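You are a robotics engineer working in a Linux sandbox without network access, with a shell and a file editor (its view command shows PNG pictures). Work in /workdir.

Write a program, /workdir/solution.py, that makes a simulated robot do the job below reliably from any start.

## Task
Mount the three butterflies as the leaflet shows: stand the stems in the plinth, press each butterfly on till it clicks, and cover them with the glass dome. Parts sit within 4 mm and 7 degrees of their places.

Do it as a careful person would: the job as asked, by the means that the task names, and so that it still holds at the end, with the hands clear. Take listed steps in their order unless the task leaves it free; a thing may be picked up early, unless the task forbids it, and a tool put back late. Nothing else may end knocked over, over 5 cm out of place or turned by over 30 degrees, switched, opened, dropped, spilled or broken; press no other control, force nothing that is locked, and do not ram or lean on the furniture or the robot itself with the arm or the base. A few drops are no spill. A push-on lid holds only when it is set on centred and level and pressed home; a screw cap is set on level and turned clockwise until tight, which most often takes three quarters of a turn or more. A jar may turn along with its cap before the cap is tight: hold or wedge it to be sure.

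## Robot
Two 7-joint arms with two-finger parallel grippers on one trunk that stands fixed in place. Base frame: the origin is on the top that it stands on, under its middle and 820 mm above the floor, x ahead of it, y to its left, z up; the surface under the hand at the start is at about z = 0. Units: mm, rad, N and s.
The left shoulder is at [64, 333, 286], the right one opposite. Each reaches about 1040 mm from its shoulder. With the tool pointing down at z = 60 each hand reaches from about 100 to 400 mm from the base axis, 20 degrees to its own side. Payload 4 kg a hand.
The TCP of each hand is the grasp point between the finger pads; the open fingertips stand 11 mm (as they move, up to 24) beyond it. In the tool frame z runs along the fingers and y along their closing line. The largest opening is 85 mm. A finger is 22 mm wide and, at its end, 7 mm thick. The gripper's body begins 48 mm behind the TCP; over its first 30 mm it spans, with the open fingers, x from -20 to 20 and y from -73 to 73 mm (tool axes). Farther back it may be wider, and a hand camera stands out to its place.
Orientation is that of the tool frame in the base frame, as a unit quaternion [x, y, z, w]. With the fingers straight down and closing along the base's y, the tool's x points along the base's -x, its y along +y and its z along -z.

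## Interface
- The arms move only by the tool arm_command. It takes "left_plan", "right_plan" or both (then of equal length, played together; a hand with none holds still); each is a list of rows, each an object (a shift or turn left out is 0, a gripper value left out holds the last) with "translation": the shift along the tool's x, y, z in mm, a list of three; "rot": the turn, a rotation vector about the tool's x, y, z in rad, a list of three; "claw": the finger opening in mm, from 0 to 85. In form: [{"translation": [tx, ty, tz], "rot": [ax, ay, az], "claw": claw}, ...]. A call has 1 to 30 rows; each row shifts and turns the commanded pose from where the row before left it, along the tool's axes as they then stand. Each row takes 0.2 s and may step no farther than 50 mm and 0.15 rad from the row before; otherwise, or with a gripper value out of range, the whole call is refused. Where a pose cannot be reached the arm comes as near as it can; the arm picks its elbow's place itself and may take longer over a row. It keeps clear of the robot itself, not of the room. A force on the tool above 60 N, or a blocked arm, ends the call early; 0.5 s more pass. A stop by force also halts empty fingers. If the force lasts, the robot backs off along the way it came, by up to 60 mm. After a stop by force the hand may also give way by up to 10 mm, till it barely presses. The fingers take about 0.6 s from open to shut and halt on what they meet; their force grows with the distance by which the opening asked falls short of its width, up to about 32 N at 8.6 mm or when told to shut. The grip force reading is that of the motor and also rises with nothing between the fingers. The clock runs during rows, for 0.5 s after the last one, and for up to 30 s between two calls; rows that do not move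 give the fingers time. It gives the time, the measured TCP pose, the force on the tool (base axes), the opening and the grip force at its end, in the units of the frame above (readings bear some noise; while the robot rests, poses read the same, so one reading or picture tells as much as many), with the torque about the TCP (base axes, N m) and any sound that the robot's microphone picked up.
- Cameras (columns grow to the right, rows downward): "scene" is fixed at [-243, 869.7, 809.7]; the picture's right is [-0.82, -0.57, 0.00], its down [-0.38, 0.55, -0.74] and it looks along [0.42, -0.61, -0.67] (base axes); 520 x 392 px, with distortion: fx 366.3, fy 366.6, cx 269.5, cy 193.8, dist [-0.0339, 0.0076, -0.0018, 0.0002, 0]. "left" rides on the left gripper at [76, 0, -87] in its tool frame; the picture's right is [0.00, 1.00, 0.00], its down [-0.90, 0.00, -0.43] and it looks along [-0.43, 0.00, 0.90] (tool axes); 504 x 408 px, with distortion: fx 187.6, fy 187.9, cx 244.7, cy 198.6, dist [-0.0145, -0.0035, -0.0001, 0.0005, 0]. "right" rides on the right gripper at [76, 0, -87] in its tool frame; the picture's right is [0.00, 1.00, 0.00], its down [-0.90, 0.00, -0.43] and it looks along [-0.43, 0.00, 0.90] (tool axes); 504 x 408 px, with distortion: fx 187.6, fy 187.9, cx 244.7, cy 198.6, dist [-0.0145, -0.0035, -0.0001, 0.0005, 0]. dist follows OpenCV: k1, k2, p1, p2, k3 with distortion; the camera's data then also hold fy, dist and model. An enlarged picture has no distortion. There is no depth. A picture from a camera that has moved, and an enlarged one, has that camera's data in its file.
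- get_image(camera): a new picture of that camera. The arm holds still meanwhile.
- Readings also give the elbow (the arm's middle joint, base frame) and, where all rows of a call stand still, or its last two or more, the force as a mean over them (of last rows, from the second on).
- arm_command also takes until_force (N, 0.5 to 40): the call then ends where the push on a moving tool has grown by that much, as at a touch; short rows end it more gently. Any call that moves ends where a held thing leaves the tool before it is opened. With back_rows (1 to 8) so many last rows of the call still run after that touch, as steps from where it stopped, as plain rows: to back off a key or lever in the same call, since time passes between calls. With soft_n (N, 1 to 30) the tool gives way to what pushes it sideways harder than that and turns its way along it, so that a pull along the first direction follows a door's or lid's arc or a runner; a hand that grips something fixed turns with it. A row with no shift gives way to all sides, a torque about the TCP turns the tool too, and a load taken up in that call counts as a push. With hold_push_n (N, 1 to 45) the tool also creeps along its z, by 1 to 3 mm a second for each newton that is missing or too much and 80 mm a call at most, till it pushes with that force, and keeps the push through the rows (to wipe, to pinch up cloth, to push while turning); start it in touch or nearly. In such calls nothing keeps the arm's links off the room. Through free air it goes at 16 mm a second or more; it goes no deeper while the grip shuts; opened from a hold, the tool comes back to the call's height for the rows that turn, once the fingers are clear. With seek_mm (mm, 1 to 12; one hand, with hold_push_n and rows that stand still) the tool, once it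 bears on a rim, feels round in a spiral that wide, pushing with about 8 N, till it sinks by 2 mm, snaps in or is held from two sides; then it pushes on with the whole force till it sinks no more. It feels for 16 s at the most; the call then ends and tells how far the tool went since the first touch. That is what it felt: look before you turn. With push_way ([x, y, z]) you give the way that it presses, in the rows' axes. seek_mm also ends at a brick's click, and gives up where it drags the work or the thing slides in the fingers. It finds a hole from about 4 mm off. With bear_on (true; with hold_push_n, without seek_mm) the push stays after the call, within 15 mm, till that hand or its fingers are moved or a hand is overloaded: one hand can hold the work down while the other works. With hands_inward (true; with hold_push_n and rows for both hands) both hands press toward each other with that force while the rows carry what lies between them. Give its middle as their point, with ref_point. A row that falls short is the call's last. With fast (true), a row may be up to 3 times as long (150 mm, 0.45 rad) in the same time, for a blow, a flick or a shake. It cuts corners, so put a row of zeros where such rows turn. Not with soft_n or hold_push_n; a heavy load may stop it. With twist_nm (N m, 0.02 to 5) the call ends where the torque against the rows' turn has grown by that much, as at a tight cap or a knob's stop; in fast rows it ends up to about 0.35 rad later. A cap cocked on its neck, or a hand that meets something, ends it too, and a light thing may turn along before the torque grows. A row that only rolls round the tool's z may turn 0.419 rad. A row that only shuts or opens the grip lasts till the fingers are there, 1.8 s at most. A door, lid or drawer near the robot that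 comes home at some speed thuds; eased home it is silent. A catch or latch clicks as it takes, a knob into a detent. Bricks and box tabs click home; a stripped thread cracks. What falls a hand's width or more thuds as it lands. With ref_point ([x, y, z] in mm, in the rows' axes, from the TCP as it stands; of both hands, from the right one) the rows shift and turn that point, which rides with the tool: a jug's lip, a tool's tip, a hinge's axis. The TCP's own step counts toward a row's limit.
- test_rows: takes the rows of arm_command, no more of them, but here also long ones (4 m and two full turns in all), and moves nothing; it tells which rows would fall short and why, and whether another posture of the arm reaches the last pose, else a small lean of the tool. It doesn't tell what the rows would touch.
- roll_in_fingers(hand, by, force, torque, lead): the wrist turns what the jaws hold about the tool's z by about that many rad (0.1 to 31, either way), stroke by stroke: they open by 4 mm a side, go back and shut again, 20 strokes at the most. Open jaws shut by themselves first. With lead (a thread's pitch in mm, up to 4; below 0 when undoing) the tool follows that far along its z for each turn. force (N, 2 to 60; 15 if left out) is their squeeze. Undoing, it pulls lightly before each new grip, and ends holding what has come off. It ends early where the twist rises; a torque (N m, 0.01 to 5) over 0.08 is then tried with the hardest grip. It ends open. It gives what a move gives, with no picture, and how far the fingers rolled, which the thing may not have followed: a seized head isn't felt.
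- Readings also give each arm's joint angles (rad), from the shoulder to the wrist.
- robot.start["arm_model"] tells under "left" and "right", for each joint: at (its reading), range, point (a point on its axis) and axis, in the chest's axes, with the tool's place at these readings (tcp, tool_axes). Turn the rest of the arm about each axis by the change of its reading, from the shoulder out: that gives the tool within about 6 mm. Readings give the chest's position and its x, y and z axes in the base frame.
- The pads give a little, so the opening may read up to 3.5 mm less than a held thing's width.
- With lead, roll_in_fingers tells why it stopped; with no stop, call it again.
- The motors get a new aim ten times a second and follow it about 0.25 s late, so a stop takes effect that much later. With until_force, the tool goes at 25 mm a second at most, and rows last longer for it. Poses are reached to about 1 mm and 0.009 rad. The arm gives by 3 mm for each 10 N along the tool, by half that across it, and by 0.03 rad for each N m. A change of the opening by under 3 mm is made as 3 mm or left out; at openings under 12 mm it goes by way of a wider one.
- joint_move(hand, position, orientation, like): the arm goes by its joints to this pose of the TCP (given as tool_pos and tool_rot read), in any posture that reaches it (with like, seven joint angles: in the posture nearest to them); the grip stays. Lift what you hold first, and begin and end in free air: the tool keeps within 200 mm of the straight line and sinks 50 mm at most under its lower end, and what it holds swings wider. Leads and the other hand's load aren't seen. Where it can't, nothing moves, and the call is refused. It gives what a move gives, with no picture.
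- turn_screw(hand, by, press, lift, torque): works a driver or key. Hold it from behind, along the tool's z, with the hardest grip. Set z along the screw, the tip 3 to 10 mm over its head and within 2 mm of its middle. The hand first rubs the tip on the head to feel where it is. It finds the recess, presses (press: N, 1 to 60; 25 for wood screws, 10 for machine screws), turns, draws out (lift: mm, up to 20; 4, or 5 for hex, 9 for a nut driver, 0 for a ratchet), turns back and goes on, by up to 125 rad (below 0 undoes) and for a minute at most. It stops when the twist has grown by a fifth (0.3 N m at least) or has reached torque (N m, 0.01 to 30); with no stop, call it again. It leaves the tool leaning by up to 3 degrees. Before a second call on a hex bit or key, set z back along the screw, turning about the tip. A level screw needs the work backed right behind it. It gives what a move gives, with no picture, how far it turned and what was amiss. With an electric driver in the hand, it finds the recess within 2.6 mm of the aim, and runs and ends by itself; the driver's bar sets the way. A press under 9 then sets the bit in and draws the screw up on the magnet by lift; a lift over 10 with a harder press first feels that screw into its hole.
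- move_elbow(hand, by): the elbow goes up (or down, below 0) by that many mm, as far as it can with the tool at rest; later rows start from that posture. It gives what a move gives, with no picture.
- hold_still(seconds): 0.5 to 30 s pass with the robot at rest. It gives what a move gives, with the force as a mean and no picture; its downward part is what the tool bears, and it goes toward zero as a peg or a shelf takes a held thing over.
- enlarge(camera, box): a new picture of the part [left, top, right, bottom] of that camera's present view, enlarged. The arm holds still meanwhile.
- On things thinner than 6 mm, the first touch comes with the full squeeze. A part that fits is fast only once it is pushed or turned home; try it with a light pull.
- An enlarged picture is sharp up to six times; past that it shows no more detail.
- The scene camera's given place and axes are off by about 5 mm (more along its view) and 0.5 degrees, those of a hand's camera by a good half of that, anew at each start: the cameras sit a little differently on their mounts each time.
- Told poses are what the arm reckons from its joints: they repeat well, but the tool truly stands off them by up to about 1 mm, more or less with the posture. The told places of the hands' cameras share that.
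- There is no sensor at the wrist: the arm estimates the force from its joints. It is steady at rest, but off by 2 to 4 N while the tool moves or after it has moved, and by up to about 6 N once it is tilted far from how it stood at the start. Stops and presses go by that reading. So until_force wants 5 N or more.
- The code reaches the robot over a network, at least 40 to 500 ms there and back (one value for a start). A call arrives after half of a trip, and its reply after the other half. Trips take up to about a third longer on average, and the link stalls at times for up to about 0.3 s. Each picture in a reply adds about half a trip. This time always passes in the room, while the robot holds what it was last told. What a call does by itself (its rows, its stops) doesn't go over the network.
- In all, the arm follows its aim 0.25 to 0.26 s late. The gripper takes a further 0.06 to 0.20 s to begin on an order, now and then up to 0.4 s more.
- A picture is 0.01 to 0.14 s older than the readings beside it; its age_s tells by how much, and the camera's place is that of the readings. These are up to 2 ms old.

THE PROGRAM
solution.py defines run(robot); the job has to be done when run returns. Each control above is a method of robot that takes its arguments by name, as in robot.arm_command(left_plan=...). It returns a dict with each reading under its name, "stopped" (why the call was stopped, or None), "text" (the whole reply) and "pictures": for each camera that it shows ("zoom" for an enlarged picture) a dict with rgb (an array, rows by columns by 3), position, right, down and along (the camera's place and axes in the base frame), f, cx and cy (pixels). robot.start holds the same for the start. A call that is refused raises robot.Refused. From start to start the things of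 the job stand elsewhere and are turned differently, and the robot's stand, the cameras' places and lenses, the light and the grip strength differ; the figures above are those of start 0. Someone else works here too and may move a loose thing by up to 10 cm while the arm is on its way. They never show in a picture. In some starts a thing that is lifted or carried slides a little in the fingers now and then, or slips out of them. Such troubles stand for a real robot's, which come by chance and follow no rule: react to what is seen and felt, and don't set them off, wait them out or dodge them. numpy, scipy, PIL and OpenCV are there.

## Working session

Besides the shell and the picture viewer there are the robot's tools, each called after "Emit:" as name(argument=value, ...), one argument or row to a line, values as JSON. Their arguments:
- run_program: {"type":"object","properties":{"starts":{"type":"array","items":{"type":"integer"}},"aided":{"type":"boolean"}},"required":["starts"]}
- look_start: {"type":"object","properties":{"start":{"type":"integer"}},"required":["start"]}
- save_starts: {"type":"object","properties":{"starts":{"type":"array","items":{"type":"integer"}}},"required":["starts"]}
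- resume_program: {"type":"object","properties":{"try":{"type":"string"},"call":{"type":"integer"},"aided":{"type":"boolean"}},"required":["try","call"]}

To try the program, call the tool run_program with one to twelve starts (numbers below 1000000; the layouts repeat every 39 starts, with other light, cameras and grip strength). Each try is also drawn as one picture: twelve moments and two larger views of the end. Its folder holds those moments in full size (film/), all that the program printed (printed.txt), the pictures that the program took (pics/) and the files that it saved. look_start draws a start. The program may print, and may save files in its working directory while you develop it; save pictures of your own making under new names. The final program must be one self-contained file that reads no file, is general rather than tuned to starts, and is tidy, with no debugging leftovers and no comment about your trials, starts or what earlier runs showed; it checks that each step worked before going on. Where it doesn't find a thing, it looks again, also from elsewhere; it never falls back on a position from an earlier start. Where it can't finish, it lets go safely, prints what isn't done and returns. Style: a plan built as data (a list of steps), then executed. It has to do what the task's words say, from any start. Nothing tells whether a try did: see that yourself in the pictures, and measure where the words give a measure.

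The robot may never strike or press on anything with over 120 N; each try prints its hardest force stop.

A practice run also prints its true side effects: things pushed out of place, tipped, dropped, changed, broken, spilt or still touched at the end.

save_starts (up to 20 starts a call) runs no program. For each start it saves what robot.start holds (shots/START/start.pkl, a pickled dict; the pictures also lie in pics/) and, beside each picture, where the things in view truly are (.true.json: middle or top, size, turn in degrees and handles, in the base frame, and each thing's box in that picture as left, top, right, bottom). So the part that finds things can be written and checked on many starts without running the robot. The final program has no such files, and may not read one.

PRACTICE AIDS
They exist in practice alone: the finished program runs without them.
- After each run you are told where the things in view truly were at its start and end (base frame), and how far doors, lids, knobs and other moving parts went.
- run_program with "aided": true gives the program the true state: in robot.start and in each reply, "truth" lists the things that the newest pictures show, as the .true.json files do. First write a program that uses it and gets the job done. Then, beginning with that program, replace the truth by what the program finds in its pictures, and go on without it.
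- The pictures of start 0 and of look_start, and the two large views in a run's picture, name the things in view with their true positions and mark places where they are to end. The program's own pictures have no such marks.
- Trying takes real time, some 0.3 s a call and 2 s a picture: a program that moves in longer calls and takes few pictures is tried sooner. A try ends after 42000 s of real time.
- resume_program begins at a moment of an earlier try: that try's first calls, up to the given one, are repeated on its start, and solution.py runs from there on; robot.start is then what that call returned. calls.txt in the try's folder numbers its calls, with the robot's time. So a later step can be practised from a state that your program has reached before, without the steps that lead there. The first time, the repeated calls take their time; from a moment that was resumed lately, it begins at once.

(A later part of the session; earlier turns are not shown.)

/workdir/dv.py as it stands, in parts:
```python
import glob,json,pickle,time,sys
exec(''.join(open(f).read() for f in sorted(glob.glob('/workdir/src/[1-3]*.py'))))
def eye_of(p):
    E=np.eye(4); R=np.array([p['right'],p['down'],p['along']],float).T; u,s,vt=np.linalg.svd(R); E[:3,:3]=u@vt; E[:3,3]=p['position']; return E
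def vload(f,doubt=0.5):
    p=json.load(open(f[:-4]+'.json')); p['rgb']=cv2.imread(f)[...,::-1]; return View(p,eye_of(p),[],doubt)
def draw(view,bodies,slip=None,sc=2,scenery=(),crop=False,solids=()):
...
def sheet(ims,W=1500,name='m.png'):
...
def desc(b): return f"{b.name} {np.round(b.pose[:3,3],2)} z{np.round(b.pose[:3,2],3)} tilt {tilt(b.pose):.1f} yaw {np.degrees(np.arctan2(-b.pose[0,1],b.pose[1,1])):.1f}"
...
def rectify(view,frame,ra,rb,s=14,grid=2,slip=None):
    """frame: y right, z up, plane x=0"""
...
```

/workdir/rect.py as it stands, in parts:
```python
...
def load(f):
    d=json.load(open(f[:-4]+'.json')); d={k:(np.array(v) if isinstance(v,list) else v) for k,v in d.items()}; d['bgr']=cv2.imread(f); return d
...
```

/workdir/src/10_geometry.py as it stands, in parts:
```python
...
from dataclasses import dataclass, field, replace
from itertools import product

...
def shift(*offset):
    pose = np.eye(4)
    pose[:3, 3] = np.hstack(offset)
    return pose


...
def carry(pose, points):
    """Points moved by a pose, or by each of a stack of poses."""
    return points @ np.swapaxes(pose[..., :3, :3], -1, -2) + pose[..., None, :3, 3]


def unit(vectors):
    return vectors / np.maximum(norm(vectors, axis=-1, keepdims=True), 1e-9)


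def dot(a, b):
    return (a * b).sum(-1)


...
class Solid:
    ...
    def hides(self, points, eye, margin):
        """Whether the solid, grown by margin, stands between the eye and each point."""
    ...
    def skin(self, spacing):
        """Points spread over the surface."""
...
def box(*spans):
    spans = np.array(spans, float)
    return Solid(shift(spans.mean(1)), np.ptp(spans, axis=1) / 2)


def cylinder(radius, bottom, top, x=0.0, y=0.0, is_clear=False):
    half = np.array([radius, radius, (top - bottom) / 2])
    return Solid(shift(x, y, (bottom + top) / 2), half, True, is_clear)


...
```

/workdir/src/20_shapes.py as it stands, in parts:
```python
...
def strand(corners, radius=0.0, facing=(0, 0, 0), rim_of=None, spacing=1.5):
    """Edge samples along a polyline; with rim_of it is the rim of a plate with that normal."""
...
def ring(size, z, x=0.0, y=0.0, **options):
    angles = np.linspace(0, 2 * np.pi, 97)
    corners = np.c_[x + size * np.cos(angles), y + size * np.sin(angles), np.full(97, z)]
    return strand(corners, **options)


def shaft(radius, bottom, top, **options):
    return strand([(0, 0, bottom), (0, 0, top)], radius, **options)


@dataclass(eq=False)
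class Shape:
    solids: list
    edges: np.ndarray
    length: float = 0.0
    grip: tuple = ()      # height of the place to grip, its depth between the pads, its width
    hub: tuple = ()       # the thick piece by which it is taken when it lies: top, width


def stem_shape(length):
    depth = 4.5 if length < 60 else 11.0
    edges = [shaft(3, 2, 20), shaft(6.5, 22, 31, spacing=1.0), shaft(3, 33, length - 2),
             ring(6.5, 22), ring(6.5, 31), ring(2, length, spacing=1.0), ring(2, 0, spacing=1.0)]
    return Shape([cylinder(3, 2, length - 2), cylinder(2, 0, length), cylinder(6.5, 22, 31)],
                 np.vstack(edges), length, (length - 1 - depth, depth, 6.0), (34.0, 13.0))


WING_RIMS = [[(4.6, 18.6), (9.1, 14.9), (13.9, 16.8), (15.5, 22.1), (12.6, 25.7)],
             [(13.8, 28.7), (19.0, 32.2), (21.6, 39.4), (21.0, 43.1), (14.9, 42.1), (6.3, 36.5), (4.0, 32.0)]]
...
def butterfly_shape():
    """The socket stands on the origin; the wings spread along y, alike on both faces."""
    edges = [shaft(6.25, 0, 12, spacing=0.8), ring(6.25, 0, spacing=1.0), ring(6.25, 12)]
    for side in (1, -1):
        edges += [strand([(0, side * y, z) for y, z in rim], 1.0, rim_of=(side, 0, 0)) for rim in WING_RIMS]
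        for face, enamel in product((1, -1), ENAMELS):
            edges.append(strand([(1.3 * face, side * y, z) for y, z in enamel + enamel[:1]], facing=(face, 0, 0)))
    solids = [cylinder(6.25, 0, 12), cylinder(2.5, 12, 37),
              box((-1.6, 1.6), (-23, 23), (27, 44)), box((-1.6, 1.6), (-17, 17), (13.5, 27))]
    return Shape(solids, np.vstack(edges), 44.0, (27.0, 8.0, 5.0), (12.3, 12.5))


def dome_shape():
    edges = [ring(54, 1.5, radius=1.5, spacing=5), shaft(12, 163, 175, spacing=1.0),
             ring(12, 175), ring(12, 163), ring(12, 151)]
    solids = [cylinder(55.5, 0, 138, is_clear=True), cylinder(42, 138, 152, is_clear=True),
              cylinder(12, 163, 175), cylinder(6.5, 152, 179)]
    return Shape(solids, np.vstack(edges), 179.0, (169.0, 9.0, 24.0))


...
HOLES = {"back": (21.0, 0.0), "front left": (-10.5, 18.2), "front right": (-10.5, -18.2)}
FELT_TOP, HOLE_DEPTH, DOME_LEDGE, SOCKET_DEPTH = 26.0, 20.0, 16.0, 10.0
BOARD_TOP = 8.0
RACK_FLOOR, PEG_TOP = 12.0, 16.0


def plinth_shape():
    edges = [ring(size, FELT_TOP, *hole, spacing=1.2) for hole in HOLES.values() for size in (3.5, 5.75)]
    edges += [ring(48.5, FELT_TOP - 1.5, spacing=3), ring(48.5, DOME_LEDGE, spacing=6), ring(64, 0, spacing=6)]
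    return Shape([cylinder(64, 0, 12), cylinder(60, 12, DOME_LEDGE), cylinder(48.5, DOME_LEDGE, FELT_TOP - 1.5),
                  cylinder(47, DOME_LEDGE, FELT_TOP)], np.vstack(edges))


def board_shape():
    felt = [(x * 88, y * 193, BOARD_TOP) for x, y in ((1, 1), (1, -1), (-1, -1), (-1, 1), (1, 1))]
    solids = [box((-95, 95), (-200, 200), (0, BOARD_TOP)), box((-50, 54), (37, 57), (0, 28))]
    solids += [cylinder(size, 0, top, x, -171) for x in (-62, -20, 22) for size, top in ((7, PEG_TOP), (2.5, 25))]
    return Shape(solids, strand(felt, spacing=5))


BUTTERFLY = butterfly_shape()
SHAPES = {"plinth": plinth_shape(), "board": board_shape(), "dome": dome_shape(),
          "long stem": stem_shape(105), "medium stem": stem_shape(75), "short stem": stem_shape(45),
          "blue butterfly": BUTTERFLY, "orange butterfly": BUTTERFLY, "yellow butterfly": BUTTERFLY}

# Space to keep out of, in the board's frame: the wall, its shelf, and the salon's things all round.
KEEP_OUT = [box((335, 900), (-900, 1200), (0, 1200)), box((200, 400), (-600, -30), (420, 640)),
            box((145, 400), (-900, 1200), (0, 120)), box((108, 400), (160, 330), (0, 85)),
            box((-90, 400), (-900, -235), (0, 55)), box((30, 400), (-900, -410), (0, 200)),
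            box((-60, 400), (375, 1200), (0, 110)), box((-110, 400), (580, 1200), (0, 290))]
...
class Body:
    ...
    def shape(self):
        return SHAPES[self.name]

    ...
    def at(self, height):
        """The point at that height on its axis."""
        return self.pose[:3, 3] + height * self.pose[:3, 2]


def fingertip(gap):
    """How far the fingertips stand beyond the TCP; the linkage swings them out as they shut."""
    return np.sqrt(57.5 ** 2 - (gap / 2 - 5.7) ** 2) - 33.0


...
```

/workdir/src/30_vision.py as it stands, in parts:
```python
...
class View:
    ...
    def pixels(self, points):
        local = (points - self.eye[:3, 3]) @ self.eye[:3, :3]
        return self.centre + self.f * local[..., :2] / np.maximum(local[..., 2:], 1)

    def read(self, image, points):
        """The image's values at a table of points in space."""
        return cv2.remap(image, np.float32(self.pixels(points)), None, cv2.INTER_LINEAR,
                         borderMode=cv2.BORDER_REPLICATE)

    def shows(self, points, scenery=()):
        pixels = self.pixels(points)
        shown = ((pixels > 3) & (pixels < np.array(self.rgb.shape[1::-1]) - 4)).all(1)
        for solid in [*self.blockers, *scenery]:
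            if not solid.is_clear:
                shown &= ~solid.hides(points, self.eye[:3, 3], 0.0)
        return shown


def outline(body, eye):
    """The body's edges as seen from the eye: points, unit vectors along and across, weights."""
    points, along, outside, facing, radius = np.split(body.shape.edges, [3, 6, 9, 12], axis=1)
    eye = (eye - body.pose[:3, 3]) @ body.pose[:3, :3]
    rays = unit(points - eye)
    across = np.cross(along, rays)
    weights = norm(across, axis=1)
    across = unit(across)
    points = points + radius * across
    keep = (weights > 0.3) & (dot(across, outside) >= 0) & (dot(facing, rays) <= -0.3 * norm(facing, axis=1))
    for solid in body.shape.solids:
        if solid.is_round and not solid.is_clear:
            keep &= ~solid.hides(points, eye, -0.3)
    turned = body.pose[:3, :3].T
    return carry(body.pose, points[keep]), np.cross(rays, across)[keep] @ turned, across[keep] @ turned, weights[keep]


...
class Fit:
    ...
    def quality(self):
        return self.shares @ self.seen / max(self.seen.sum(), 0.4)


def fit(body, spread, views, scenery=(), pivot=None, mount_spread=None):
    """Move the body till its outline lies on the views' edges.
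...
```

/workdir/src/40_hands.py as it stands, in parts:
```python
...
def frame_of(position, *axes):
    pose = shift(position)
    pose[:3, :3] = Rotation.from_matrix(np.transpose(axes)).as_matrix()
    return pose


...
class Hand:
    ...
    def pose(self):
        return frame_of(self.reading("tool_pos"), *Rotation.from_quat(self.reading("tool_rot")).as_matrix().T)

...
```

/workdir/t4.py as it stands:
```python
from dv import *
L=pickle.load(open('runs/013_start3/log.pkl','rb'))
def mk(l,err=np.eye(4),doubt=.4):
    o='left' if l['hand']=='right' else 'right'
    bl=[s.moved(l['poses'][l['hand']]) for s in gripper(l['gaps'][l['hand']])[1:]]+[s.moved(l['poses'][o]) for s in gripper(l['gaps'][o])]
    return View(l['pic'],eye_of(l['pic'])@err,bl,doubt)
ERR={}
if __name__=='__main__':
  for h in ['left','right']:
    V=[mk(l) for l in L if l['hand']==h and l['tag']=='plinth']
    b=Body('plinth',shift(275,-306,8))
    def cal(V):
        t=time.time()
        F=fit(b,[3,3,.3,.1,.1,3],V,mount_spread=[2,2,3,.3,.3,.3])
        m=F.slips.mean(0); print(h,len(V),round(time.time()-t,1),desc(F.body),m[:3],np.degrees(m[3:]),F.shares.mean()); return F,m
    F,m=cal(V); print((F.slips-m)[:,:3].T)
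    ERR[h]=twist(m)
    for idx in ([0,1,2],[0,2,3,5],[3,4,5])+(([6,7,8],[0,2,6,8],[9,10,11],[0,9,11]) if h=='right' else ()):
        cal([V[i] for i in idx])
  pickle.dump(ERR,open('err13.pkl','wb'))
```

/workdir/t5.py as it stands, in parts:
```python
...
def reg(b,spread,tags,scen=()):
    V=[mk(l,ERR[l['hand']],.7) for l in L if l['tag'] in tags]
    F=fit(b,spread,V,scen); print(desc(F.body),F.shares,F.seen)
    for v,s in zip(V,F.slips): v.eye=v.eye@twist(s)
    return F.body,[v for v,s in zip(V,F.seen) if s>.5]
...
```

View /workdir/m.png

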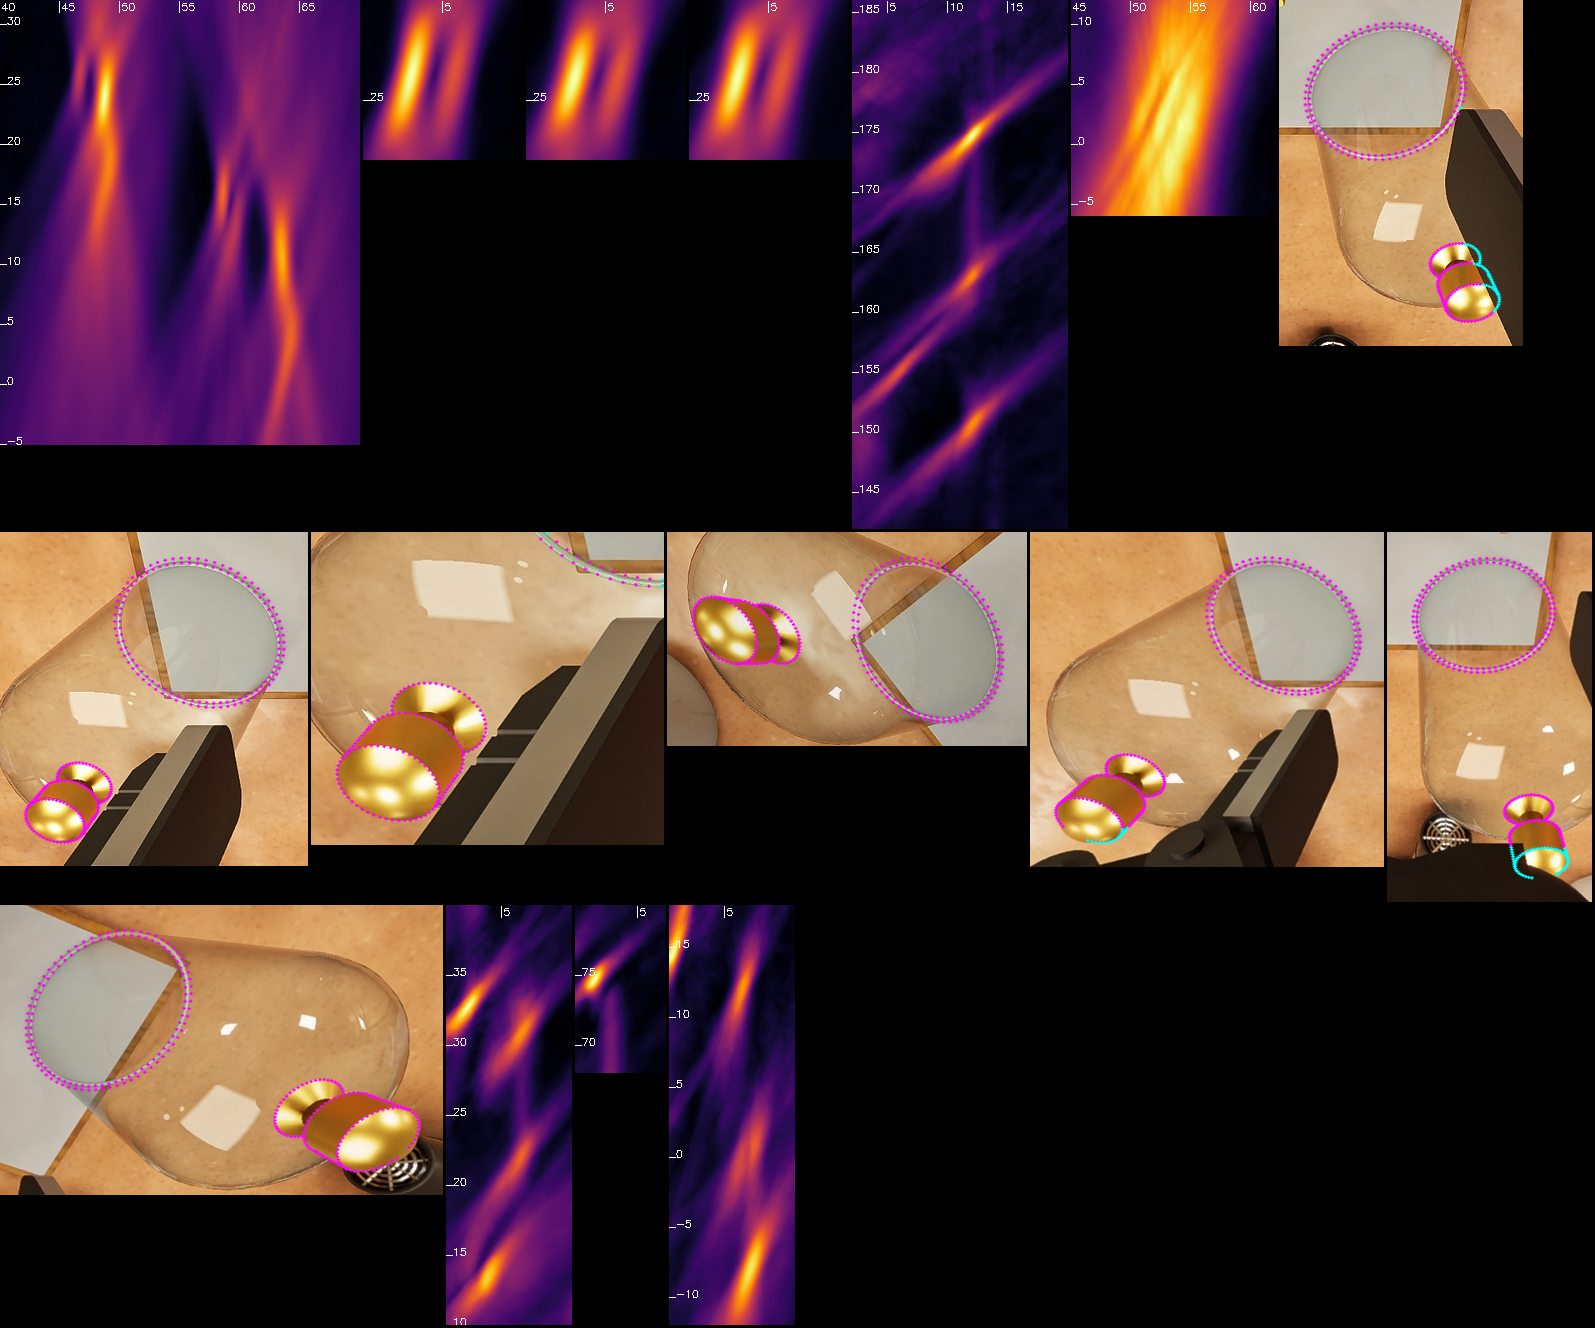

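```bash
cd /workdir; df -h . | tail -1; python - <<'EOF'
s=open('src/20_shapes.py').read()
a=s.index('@dataclass(eq=False)\nclass Shape'); b=s.index('WING_RIMS =')
s=s[:a]+'''@dataclass(eq=False)
class Shape:
    solids: list
    edges: np.ndarray
    length: float = 0.0
    symmetry: float = 15.0    # it looks the same when turned by this many degrees


def stem_shape(length):
    edges = [shaft(3, 2, 20), shaft(6.4, 22, 31, spacing=1.0), shaft(3, 33, length - 2),
             ring(6.4, 22), ring(6.4, 31), ring(2, length, spacing=1.0), ring(2, 0, spacing=1.0)]
    return Shape([cylinder(3, 2, length - 2), cylinder(2, 0, length), cylinder(6.4, 22, 31)],
                 np.vstack(edges), length)


'''+s[b:]
s=s.replace("return Shape(solids, np.vstack(edges), 44.0, (27.0, 8.0, 5.0), (12.3, 12.5))","return Shape(solids, np.vstack(edges), 44.0, 180.0)")
s=s.replace("return Shape(solids, np.vstack(edges), 179.0, (169.0, 9.0, 24.0))","return Shape(solids, np.vstack(edges), 179.0)")
s=s.replace('''    edges = [ring(54, 1.5, radius=1.5, spacing=5), shaft(12, 163, 175, spacing=1.0),
             ring(12, 175), ring(12, 163), ring(12, 151)]''','''    edges = [ring(53.5, 1.8, radius=1.8, spacing=4), shaft(12, 163, 175, spacing=1.5),
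             ring(12, 175, spacing=2), ring(12, 163, spacing=2), ring(12, 151, spacing=2)]''')
a=s.index('FELT_TOP, HOLE_DEPTH'); b=s.index('BUTTERFLY = butterfly_shape()')
s=s[:a]+'''FELT_TOP, HOLE_DEPTH, DOME_LEDGE, SOCKET_DEPTH = 26.0, 20.0, 16.0, 10.0

# The board carries a rack with a hole for each stem and a peg for each butterfly.
BOARD_TOP = 8.0
RACK_HOLES = [(x, 47.0, 12.0) for x in (-36.0, 2.0, 40.0)]
PEGS = [(x, -171.0, 16.0) for x in (-62.0, -20.0, 22.0)]


def plinth_shape():
    edges = [ring(size, FELT_TOP + 0.2, *hole, spacing=1.2) for hole in HOLES.values() for size in (3.4, 5.7)]
    edges += [ring(48.7, FELT_TOP - 1.8, spacing=3), ring(48.7, DOME_LEDGE, spacing=6),
              ring(63.7, 10, spacing=6), ring(64, 0, spacing=6)]
    solids = [cylinder(64, 0, 10), cylinder(59, 10, DOME_LEDGE), cylinder(48.7, DOME_LEDGE, FELT_TOP - 1.8),
              cylinder(46.6, DOME_LEDGE, FELT_TOP)]
    return Shape(solids, np.vstack(edges), FELT_TOP, 120.0)


def oblong(left, right, front, back, z):
    return strand([(left, front, z), (right, front, z), (right, back, z), (left, back, z), (left, front, z)], spacing=5)


def board_shape():
    solids = [box((-95, 95), (-200, 200), (0, BOARD_TOP)), box((-53, 57), (35, 59), (0, 26))]
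    solids += [cylinder(size, 0, z + pin, x, y) for x, y, z in PEGS for size, pin in ((7, 0), (2.5, 9))]
    return Shape(solids, np.vstack([oblong(-90, 90, -195, 195, BOARD_TOP), oblong(-53, 57, 35, 59, 26)]), 0.0, 360.0)


'''+s[b:]
a=s.index('BUTTERFLY = butterfly_shape()'); b=s.index('# Space to keep out')
s=s[:a]+'''STEMS = {"long stem": 105.0, "medium stem": 75.0, "short stem": 45.0}
BUTTERFLIES = {"blue butterfly": 290.0, "orange butterfly": 45.0, "yellow butterfly": 88.0}    # hues in Lab
SHAPES = {"board": board_shape(), "plinth": plinth_shape(), "dome": dome_shape(),
          **{name: stem_shape(length) for name, length in STEMS.items()},
          **dict.fromkeys(BUTTERFLIES, butterfly_shape())}

'''+s[b:]
s=s.replace('''        return self.pose[:3, 3] + height * self.pose[:3, 2]
''','''        return self.pose[:3, 3] + height * self.pose[:3, 2]

    def bounds(self, margin=0.0):
        """Points all over it, and as many that far to every side."""
        points = np.vstack([solid.skin(50) for solid in self.solids()])
        return np.vstack([points + margin * way for way in np.vstack([np.eye(3), -np.eye(3)])])
''')
open('src/20_shapes.py','w').write(s)

s=open('src/30_vision.py').read()
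s=s.replace('''        for solid in [*self.blockers, *scenery]:
            if not solid.is_clear:
                shown &= ~solid.hides(points, self.eye[:3, 3], 0.0)
        return shown
''','''        return shown & unhidden(points, self.eye[:3, 3], self.blockers, 0.5) & unhidden(
            points, self.eye[:3, 3], scenery, -0.3)

    @cached_property
    def grain(self):
        """The direction of the edge at each pixel, as a vector of twice its angle and length up to 1."""
        dx, dy = (cv2.Sobel(self.lab, -1, *order) / 8 for order in ((1, 0), (0, 1)))
        xx, xy, yy = dot(dx, dx), dot(dx, dy), dot(dy, dy)
        grain = np.dstack([yy - xx, -2 * xy]) / (xx + yy + 2.0 ** 2)[..., None]
        return np.pad(cv2.GaussianBlur(grain, (0, 0), 0.8)[1:-1, 1:-1], ((1, 1), (1, 1), (0, 0)))


def unhidden(points, eye, solids, margin):
    shown = np.ones(len(points), bool)
    for solid in solids:
        if not solid.is_clear:
            shown &= ~solid.hides(points, eye, margin)
    return shown
''')
s=s.replace('''    for solid in body.shape.solids:
        if solid.is_round and not solid.is_clear:
            keep &= ~solid.hides(points, eye, -0.3)
''','''    keep &= unhidden(points, eye, [solid for solid in body.shape.solids if solid.is_round], -0.3)
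''')
s=s.replace('''        return self.shares @ self.seen / max(self.seen.sum(), 0.4)
''','''        return self.shares @ self.seen / max(self.seen.sum(), 0.25)

    @property
    def evidence(self):
        """Grows with the outline that is found and falls with the outline that is missed."""
        return (self.shares - 0.42) @ self.seen * len(self.body.shape.edges)
''')
s+='''

def scan(name, stances, view, area, step):
    """The body in each stance is slid over the area; where its outline best follows the edges."""
    offsets = np.array(list(product(*[np.arange(-7.5, 8) * step] * 2, [0])))
    low, high = area.min(0) + 8 * step, area.max(0) + 8 * step
    centres = np.array(list(product(*[np.arange(low[k], high[k], 16 * step) for k in (0, 1)], [0])))
    finds = []
    for centre, stance in product(centres, stances):
        points, along, _, weights = outline(Body(name, shift(centre) @ stance), view.eye[:3, 3])
        some = slice(None, None, max(1, len(points) // 70))
        points, along, weights = points[some], along[some], weights[some]
        dx, dy = unit(view.pixels(points + along) - view.pixels(points)).T
        doubled = np.c_[dx * dx - dy * dy, 2 * dx * dy] * (weights / weights.sum())[:, None]
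        scores = view.read(view.grain, offsets[:, None] + points).reshape(len(offsets), -1) @ doubled.ravel()
        finds.append((scores.max(), Body(name, shift(centre + offsets[scores.argmax()]) @ stance)))
    peaks = []
    for _, body in sorted(finds, key=lambda find: -find[0])[:200]:
        if all(norm(body.at(26) - peak.at(26)) > 15 for peak in peaks):
            peaks.append(body)
    return peaks


def tint(body, views):
    """The colour (a and b of Lab) of a butterfly's enamel, where no glare washes it out."""
    spots = np.array([0.6 * np.mean(enamel, axis=0) + 0.4 * np.array(corner)
                      for enamel in ENAMELS for corner in enamel])
    spots = np.vstack([spots, spots * (-1, 1)])
    colours = [np.zeros((1, 2))]
    for view in views:
        face = np.sign(dot(view.eye[:3, 3] - body.at(0), body.pose[:3, 0]))
        points = carry(body.pose, np.c_[np.full(len(spots), 1.3 * face), spots])
        colours.append(view.read(view.lab, points[None])[0, view.shows(points), 1:])
    colours = np.vstack(colours)
    return colours[norm(colours, axis=1) >= np.percentile(norm(colours, axis=1), 60)].mean(0)
'''
open('src/30_vision.py','w').write(s)
s=open('src/10_geometry.py').read()
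s=s.replace("from itertools import product","from functools import cached_property\nfrom itertools import permutations, product")
open('src/10_geometry.py','w').write(s)
EOF
cat > t6.py <<'EOF'
from t4 import *
ERR=pickle.load(open('err13.pkl','rb'))
W=[mk(l,np.eye(4),3) for l in L if l['tag']=='wide']
T=[mk(l,ERR[l['hand']],.7) for l in L if l['tag']=='tile']
area=np.array([[150,-480,0],[420,40,0]])
ims=[]
res=[]
for name,st,step in [('board',[np.eye(4)],3),('plinth',[shift(0,0,8)],3),('dome',[shift(0,0,4)],3)]:
    for v in W:
        t=time.time(); P=scan(name,st,v,area,step)[:3]; t=time.time()-t
        for p in P:
            F=fit(p,[4,4,.3 if name!='dome' else 3,.1,.1,3] if name!='dome' else [4,4,3,3,3,0],W); print(round(t,1),p.pose[:3,3],desc(F.body),F.shares,round(F.quality,2))
            res.append(F)
F=fit(Body('board',shift(275,-250,0)),[2,2,.1,.1,.1,1],T); print(desc(F.body),F.shares)
ims+=[draw(v,[F.body],s,1.5) for v,s in zip(T,F.slips)]
for name,st in [('long stem',[shift(0,0,10)]),('short stem',[shift(0,0,10)]),('blue butterfly',[shift(0,0,16)])]:
    for v,a in zip(T,[area-[[0,0,0],[0,250,0]],area+[[0,250,0],[0,0,0]]]*2):
        t=time.time(); P=scan(name,st,v,a,1.5)[:3]; t=time.time()-t
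        for p in P:
            F=fit(p,[3,3,4,2,2,8],T); print(round(t,1),p.pose[:3,3],desc(F.body),F.shares,F.seen,round(F.quality,2))
sheet(ims,1600)
EOF
python t6.py
```

```text
/dev/vda        252G  1.7G   80G   3% /
0.1 [ 277.5 -253.5    0. ] board [ 276.42 -251.94   -0.11] z[-0.  0.  1.] tilt 0.2 yaw -0.0 [0.82 0.84] 0.83
0.1 [ 277.5 -226.5    0. ] board [ 276.07 -224.53   -0.17] z[0. 0. 1.] tilt 0.1 yaw -0.0 [0.6  0.61] 0.61
0.1 [ 274.5 -301.5    0. ] board [ 275.9  -301.55   -0.02] z[ 0. -0.  1.] tilt 0.0 yaw -0.0 [0.54 0.43] 0.48
0.1 [ 277.5 -256.5    0. ] board [ 276.44 -252.59   -0.11] z[-0.  0.  1.] tilt 0.2 yaw -0.0 [0.82 0.84] 0.83
0.1 [ 277.5 -289.5    0. ] board [ 276.13 -280.8    -0.18] z[-0. -0.  1.] tilt 0.1 yaw -0.0 [0.63 0.62] 0.63
0.1 [ 277.5 -232.5    0. ] board [ 276.1  -228.15   -0.19] z[-0. -0.  1.] tilt 0.1 yaw -0.0 [0.62 0.61] 0.62
0.1 [ 274.5 -310.5    8. ] plinth [ 275.78 -307.89    7.98] z[-0.  0.  1.] tilt 0.1 yaw -0.1 [0.81 0.76] 0.78
0.1 [ 277.5 -286.5    8. ] plinth [ 278.16 -286.08    7.96] z[-0. -0.  1.] tilt 0.0 yaw -1.5 [0.22 0.17] 0.2
0.1 [226.5 -91.5   8. ] plinth [226.5  -86.88   8.02] z[-0.  0.  1.] tilt 0.0 yaw -11.0 [0.32 0.17] 0.24
0.1 [ 280.5 -307.5    8. ] plinth [ 277.1  -307.23    7.99] z[-0.  0.  1.] tilt 0.1 yaw -0.1 [0.81 0.76] 0.79
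0.1 [ 295.5 -304.5    8. ] plinth [ 283.92 -306.99    7.97] z[-0.  0.  1.] tilt 0.0 yaw 1.5 [0.26 0.76] 0.51
0.1 [ 283.5 -286.5    8. ] plinth [ 280.38 -290.87    7.93] z[-0. -0.  1.] tilt 0.0 yaw -0.5 [0.23 0.27] 0.25
0.1 [229.5 -85.5   4. ] dome [230.58 -86.7    3.13] z[-0.01  0.01  1.  ] tilt 0.5 yaw -0.0 [0.74 0.58] 0.66
0.1 [ 277.5 -328.5    4. ] dome [ 276.73 -330.39    2.38] z[-0.06  0.05  1.  ] tilt 4.7 yaw -0.1 [0.57 0.21] 0.39
0.1 [ 295.5 -319.5    4. ] dome [ 282.42 -324.08    1.68] z[0.08 0.04 1.  ] tilt 5.1 yaw 0.1 [0.55 0.23] 0.39
0.1 [ 268.5 -295.5    4. ] dome [ 267.17 -297.94    1.55] z[-0.02 -0.04  1.  ] tilt 2.9 yaw 0.0 [0.3 0.5] 0.4
0.1 [232.5 -85.5   4. ] dome [231.33 -87.03   3.09] z[-0.01  0.01  1.  ] tilt 0.4 yaw -0.0 [0.73 0.58] 0.66
0.1 [ 295.5 -301.5    4. ] dome [ 287.61 -303.14   17.12] z[0.01 0.03 1.  ] tilt 1.6 yaw 0.0 [0.3  0.41] 0.36
board [ 273.1  -250.72    0.2 ] z[-0. -0.  1.] tilt 0.1 yaw -0.1 [0.67 0.58 0.72 0.73]
0.2 [ 315.75 -204.75   10.  ] long stem [ 315.48 -203.8    11.45] z[ 0.   -0.01  1.  ] tilt 0.7 yaw 0.6 [0.55 0.59 0.71 0.75] [1.   1.   0.75 1.  ] 0.64
0.2 [ 213.75 -395.25   10.  ] long stem [ 214.51 -399.52    7.1 ] z[-0.01  0.03  1.  ] tilt 1.7 yaw 0.2 [0.52 0.   0.07 0.  ] [0.87 0.   1.   0.  ] 0.28
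0.2 [ 252.75 -396.75   10.  ] long stem [ 254.   -397.15    9.4 ] z[-0.01  0.02  1.  ] tilt 1.6 yaw 0.0 [0.46 0.   0.04 0.  ] [1. 0. 1. 0.] 0.25
0.2 [ 233.25 -109.25   10.  ] long stem [ 232.29 -107.89   12.1 ] z[ 0.01 -0.02  1.  ] tilt 1.3 yaw -0.9 [0.53 0.51 0.   0.05] [0.8 1.  0.  1. ] 0.35
0.2 [ 315.75 -205.25   10.  ] long stem [ 315.75 -204.54   11.59] z[-0.01  0.02  1.  ] tilt 1.1 yaw 0.2 [0.58 0.62 0.72 0.69] [1.   1.   0.74 1.  ] 0.65
0.2 [ 218.25 -121.25   10.  ] long stem [ 215.53 -120.29   13.53] z[-0.02  0.01  1.  ] tilt 1.4 yaw -1.0 [0.19 0.19 0.02 0.05] [1.   1.   0.06 1.  ] 0.14
0.2 [ 315.75 -203.25   10.  ] long stem [ 315.37 -203.49   12.11] z[ 0.01 -0.02  1.  ] tilt 1.3 yaw 1.8 [0.57 0.58 0.71 0.74] [1.   1.   0.75 1.  ] 0.65
0.2 [ 239.25 -203.25   10.  ] long stem [ 240.06 -203.85   11.3 ] z[-0.01  0.    1.  ] tilt 0.6 yaw 0.3 [0.36 0.36 0.57 0.55] [1. 1. 1. 1.] 0.46
0.2 [ 243.75 -447.75   10.  ] long stem [ 246.5  -447.13   14.22] z[0.01 0.   1.  ] tilt 0.9 yaw 0.0 [0.28 0.   0.47 0.  ] [0.67 0.   1.   0.  ] 0.39
0.2 [ 315.75 -203.75   10.  ] long stem [ 315.75 -204.51   11.57] z[-0.01  0.02  1.  ] tilt 1.1 yaw 0.1 [0.59 0.62 0.72 0.7 ] [1.   1.   0.74 1.  ] 0.65
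0.2 [ 239.25 -202.25   10.  ] long stem [ 240.06 -203.83   11.27] z[-0.01  0.    1.  ] tilt 0.6 yaw 0.3 [0.36 0.36 0.57 0.55] [1. 1. 1. 1.] 0.46
0.2 [ 372.75 -176.75   10.  ] long stem [ 371.69 -176.77    7.2 ] z[ 0.03 -0.01  1.  ] tilt 1.7 yaw -0.2 [0.04 0.04 0.33 0.4 ] [1.   1.   0.18 1.  ] 0.17
0.2 [ 213.75 -395.25   10.  ] short stem [ 213.83 -399.16    7.71] z[0.01 0.03 1.  ] tilt 1.6 yaw 0.1 [0.47 0.   0.12 0.  ] [1. 0. 1. 0.] 0.29
0.2 [ 291.75 -396.75   10.  ] short stem [ 292.19 -398.14    9.72] z[-0.    0.03  1.  ] tilt 1.9 yaw 0.4 [0.43 0.   0.03 0.  ] [1. 0. 1. 0.] 0.23
0.2 [ 276.75 -203.25   10.  ] short stem [ 277.4  -204.01   10.61] z[0.   0.01 1.  ] tilt 0.5 yaw 2.6 [0.39 0.38 0.61 0.6 ] [1. 1. 1. 1.] 0.5
0.2 [ 216.75 -103.25   10.  ] short stem [ 214.52 -102.53   13.56] z[0.06 0.02 1.  ] tilt 3.3 yaw 0.2 [0.4  0.38 0.   0.08] [0.51 1.   0.   1.  ] 0.27
0.2 [ 233.25 -109.25   10.  ] short stem [ 232.04 -107.09   15.92] z[ 0.01 -0.04  1.  ] tilt 2.3 yaw -0.4 [0.48 0.48 0.   0.05] [0.87 1.   0.   1.  ] 0.33
0.2 [ 218.25 -119.75   10.  ] short stem [ 216.02 -120.1    14.45] z[-0.03 -0.04  1.  ] tilt 2.9 yaw 1.0 [0.26 0.25 0.02 0.06] [1.   1.   0.09 1.  ] 0.18
0.2 [ 278.25 -203.25   10.  ] short stem [ 277.38 -204.     10.61] z[0.   0.01 1.  ] tilt 0.5 yaw 2.2 [0.4  0.39 0.61 0.6 ] [1. 1. 1. 1.] 0.5
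0.2 [ 225.75 -423.75   10.  ] short stem [ 222.78 -423.44    5.85] z[0.   0.02 1.  ] tilt 1.2 yaw -0.2 [0.25 0.   0.51 0.  ] [1. 0. 1. 0.] 0.38
0.2 [ 315.75 -203.25   10.  ] short stem [ 315.85 -204.62   11.6 ] z[-0.01  0.02  1.  ] tilt 1.4 yaw -0.4 [0.33 0.43 0.54 0.53] [1. 1. 1. 1.] 0.46
0.2 [ 278.25 -203.75   10.  ] short stem [ 277.37 -204.03   10.63] z[0.   0.01 1.  ] tilt 0.5 yaw 2.0 [0.39 0.39 0.61 0.6 ] [1. 1. 1. 1.] 0.5
0.2 [ 239.25 -202.25   10.  ] short stem [ 238.74 -202.93    8.68] z[-0.02  0.03  1.  ] tilt 2.3 yaw -2.2 [0.32 0.29 0.57 0.55] [1. 1. 1. 1.] 0.43
0.2 [ 315.75 -202.25   10.  ] short stem [ 315.72 -204.6    11.6 ] z[-0.    0.02  1.  ] tilt 1.3 yaw 0.1 [0.34 0.43 0.54 0.53] [1. 1. 1. 1.] 0.46
0.2 [ 212.25 -419.25   16.  ] blue butterfly [ 213.18 -421.25   13.86] z[-0.01 -0.01  1.  ] tilt 0.4 yaw -0.1 [0.73 0.   0.63 0.  ] [1. 0. 1. 0.] 0.68
0.2 [ 294.75 -413.25   16.  ] blue butterfly [ 294.38 -409.98   18.76] z[ 0.03 -0.03  1.  ] tilt 2.2 yaw 0.9 [0.69 0.   0.12 0.  ] [1. 0. 1. 0.] 0.41
0.2 [ 254.25 -413.25   16.  ] blue butterfly [ 254.55 -413.76   14.6 ] z[-0.05  0.02  1.  ] tilt 3.3 yaw 0.4 [0.66 0.   0.24 0.  ] [1. 0. 1. 0.] 0.45
0.2 [ 318.75 -209.75   16.  ] blue butterfly [ 317.81 -210.46   16.03] z[ 0.04 -0.01  1.  ] tilt 2.5 yaw 14.7 [0.46 0.52 0.21 0.21] [1. 1. 1. 1.] 0.35
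0.2 [353.25 -79.25  16.  ] blue butterfly [352.16 -76.13  18.7 ] z[-0.02 -0.01  1.  ] tilt 1.2 yaw -0.1 [0.   0.19 0.   0.07] [0. 1. 0. 1.] 0.13
0.2 [ 351.75 -110.75   16.  ] blue butterfly [ 353.72 -110.28   19.83] z[-0.01 -0.04  1.  ] tilt 2.4 yaw -9.9 [0.35 0.23 0.   0.02] [0.42 1.   0.   1.  ] 0.16
0.2 [ 215.25 -420.75   16.  ] blue butterfly [ 213.28 -421.29   13.9 ] z[-0.01 -0.01  1.  ] tilt 0.4 yaw -0.2 [0.73 0.   0.62 0.  ] [1. 0. 1. 0.] 0.68
0.2 [ 299.25 -420.75   16.  ] blue butterfly [ 297.03 -421.45   14.66] z[ 0.01 -0.    1.  ] tilt 0.4 yaw -0.1 [0.68 0.   0.68 0.  ] [1. 0. 1. 0.] 0.68
0.2 [ 257.25 -420.75   16.  ] blue butterfly [ 255.21 -421.68   13.99] z[-0.    0.02  1.  ] tilt 0.9 yaw 0.1 [0.69 0.   0.67 0.  ] [1. 0. 1. 0.] 0.68
0.2 [ 371.25 -202.25   16.  ] blue butterfly [ 371.2  -201.34   17.52] z[ 0.09 -0.03  1.  ] tilt 5.3 yaw 0.2 [0.06 0.06 0.42 0.56] [1.   1.   0.78 1.  ] 0.27
0.2 [ 369.75 -131.75   16.  ] blue butterfly [ 365.37 -136.11    4.79] z[ 0.06 -0.01  1.  ] tilt 3.7 yaw 0.2 [0.19 0.19 0.   0.37] [1. 1. 0. 1.] 0.25
0.2 [ 369.75 -229.25   16.  ] blue butterfly [ 371.01 -231.78   19.33] z[ 0.09 -0.02  1.  ] tilt 5.1 yaw -0.0 [0.05 0.06 0.51 0.54] [1. 1. 1. 1.] 0.29
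```

View /workdir/m.png

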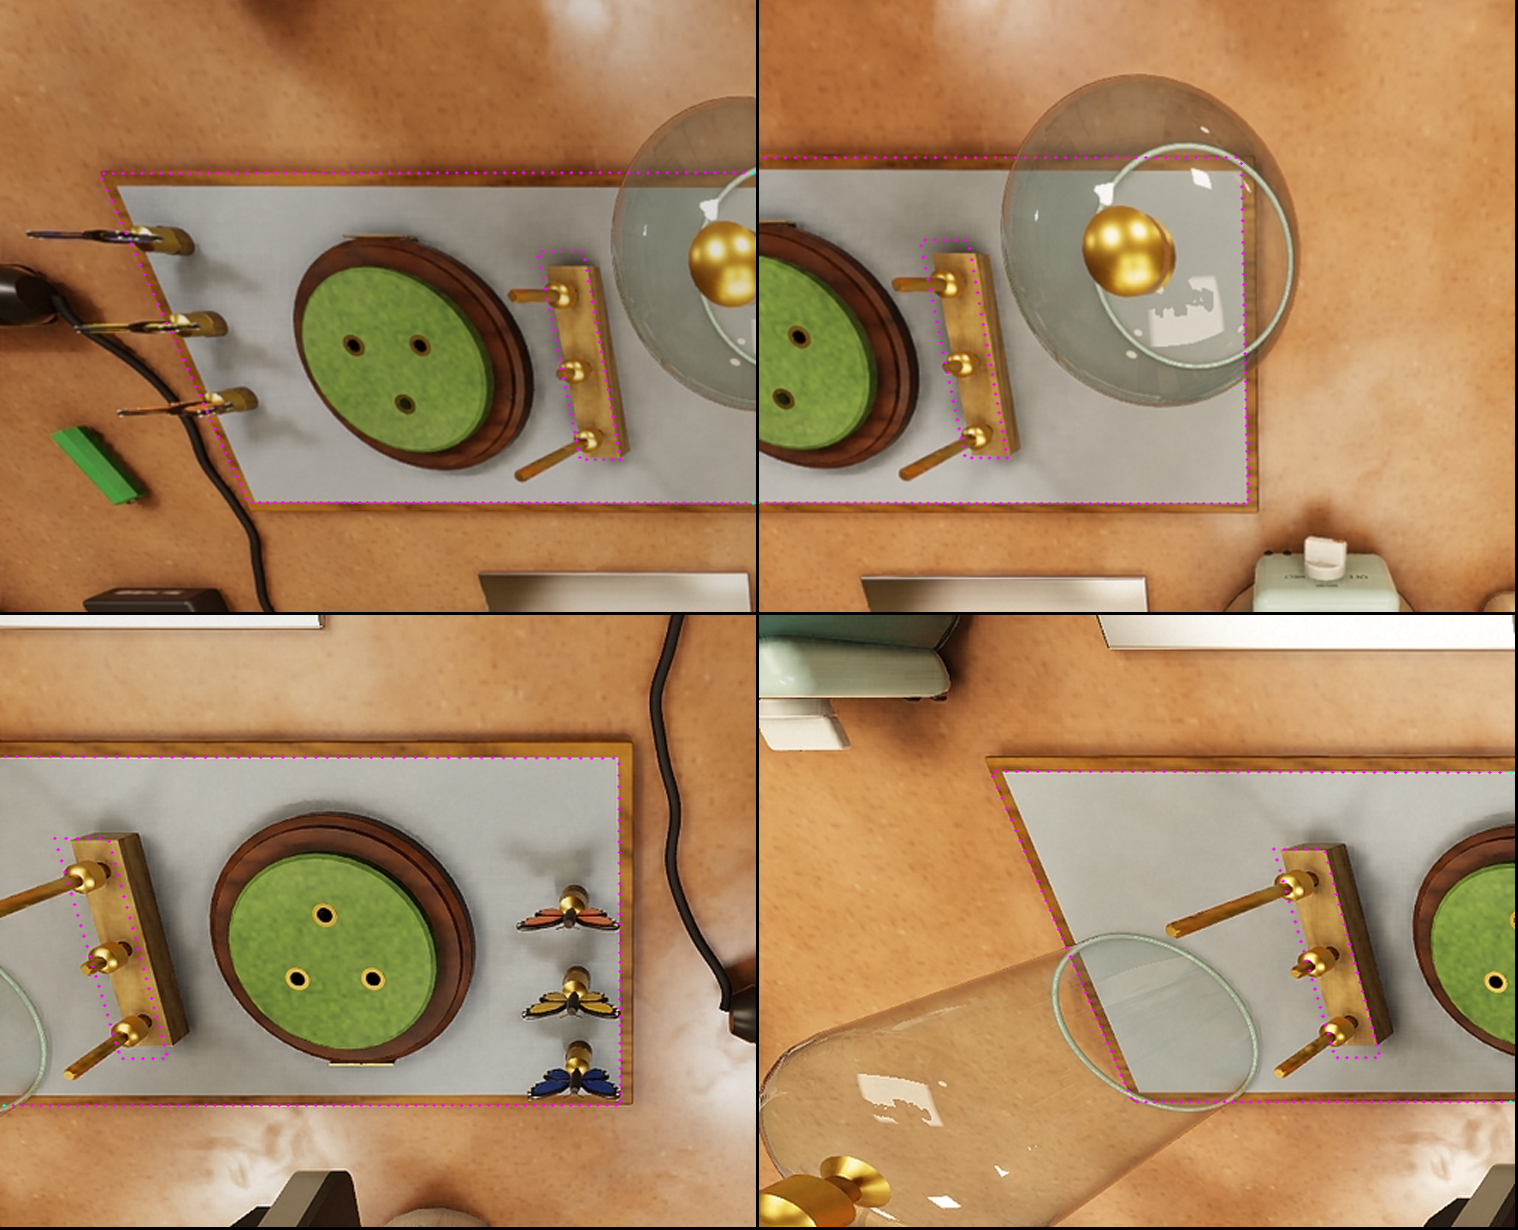

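```bash
cd /workdir; cat > t7.py <<'EOF'
from t5 import *
b,V=reg(Body('plinth',shift(275,-306,8)),[.01,.01,.01,.01,.01,.01],['tile','rack'])
T=[mk(l,ERR[l['hand']],.7) for l in L if l['tag'] in('rack',)]
top=lambda z: frame_of([275,-250,z],[0,0,1],[1,0,0],[0,1,0])
ims=[rectify(T[i],top(z),(-65,65),(25,70),6,5) for i in (0,1,2,3) for z in (24,26)]
ims+=[rectify(V[2],top(8),(70,105),(-210,-180),8,5),rectify(V[2],top(8),(-105,-70),(-210,-180),8,5),rectify(V[1],top(8),(70,105),(180,210),8,5),rectify(V[1],top(8),(-105,-70),(180,210),8,5)]
sheet(ims,1600)
EOF
python t7.py
```

```text
plinth [ 275. -306.    8.] z[ 0. -0.  1.] tilt 0.0 yaw -0.0 [0.77 0.73 0.9  0.94 0.82 0.9  0.97 0.88 0.84 0.83] [1.   0.66 1.   0.35 0.15 0.14 0.28 0.66 0.18 0.11]Traceback (most recent call last):
  File "/workdir/t7.py", line 5, in <module>
    ims=[rectify(T[i],top(z),(-65,65),(25,70),6,5) for i in (0,1,2,3) for z in (24,26)]
                      ~~~^^^
  File "/workdir/t7.py", line 4, in <lambda>
    top=lambda z: frame_of([275,-250,z],[0,0,1],[1,0,0],[0,1,0])
                  ^^^^^^^^
NameError: name 'frame_of' is not defined
```

View /workdir/m.png

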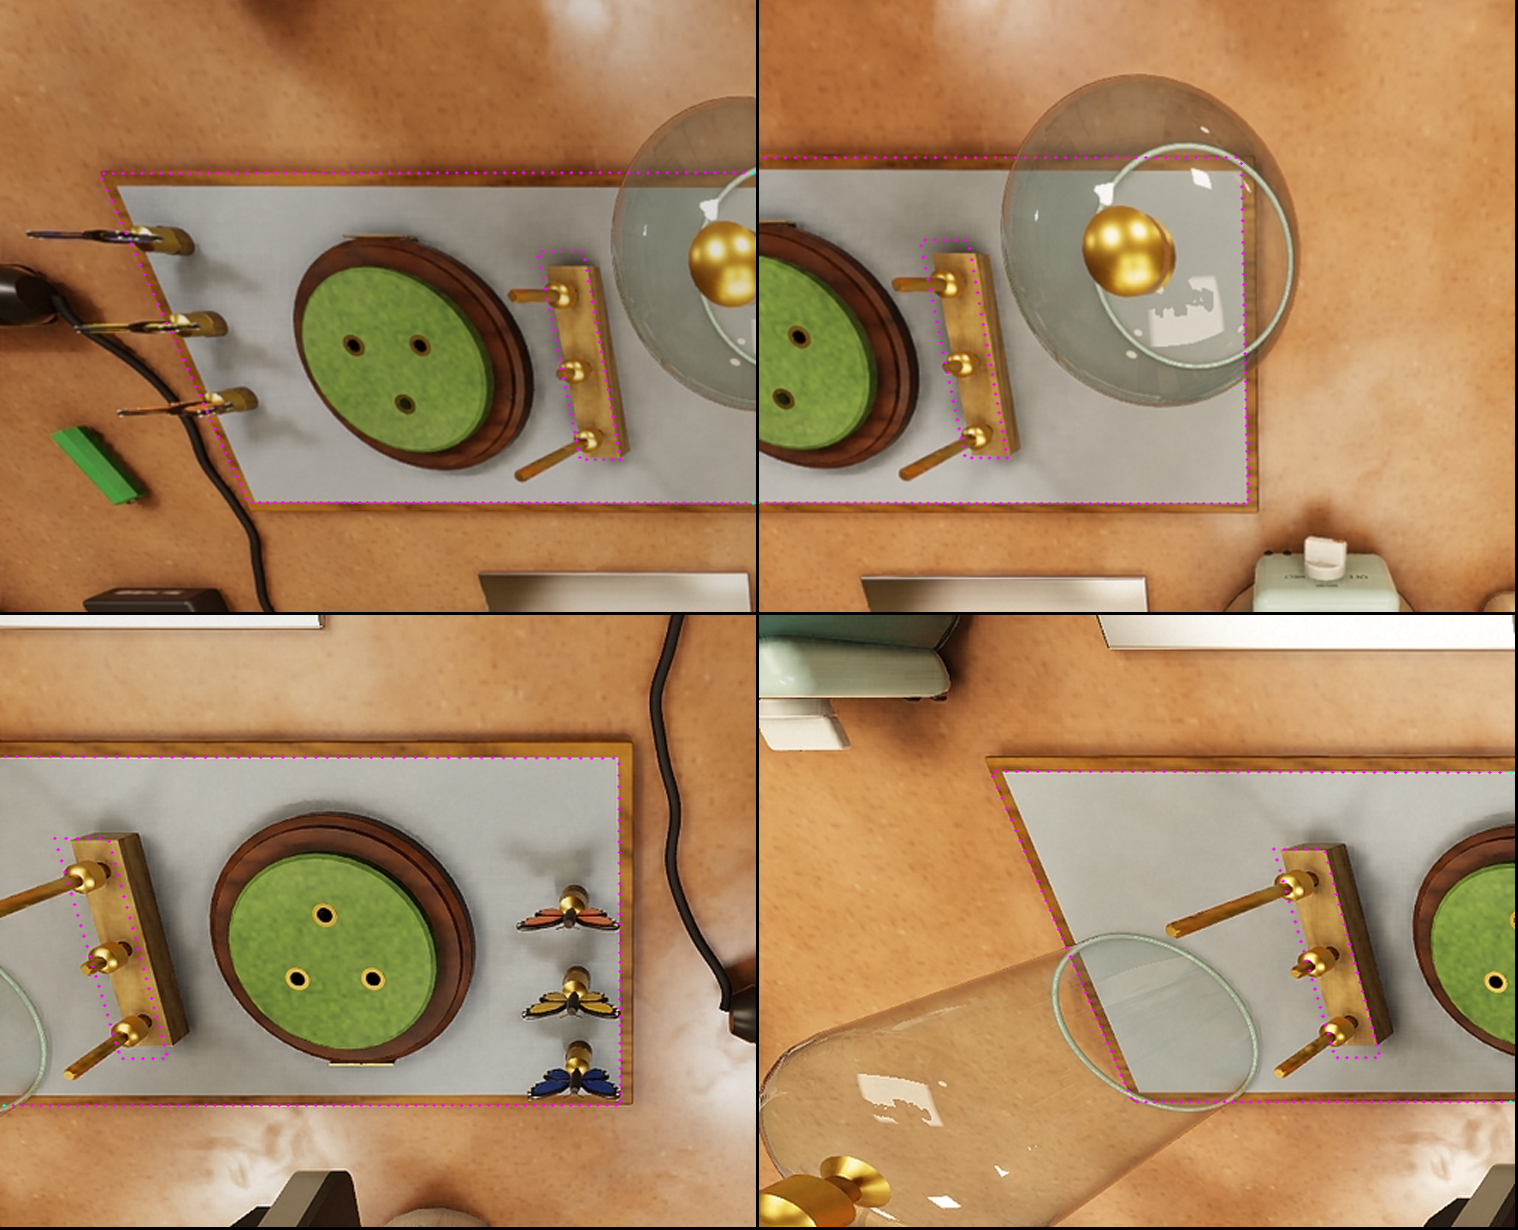

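```bash
cd /workdir; sed -i 's/\[1-3\]\*.py/[1-8]*.py/' dv.py; python - <<'EOF'
s=open('dv.py').read()
a=s.index('def eye_of'); b=s.index('def vload')
open('dv.py','w').write(s[:a]+s[b:])
EOF
cat > t7.py <<'EOF'
from t5 import *
T=[mk(l,ERR[l['hand']],.7) for l in L if l['tag'] in('rack',)]
V=[mk(l,ERR[l['hand']],.7) for l in L if l['tag'] in('tile',)]
top=lambda z: frame_of([276,-250.4,z],[0,0,1],[1,0,0],[0,1,0])
ims=[rectify(T[i],top(z),(-60,65),(30,65),6,5) for i in (0,1,3) for z in (24,26)]
ims+=[rectify(V[2],top(8),(70,105),(-210,-180),8,5),rectify(V[2],top(8),(-105,-70),(-210,-180),8,5),rectify(V[1],top(8),(70,105),(180,210),8,5),rectify(V[1],top(8),(-105,-70),(180,210),8,5)]
sheet(ims,1600)
EOF
python t7.py
```

```text
(no output)
```

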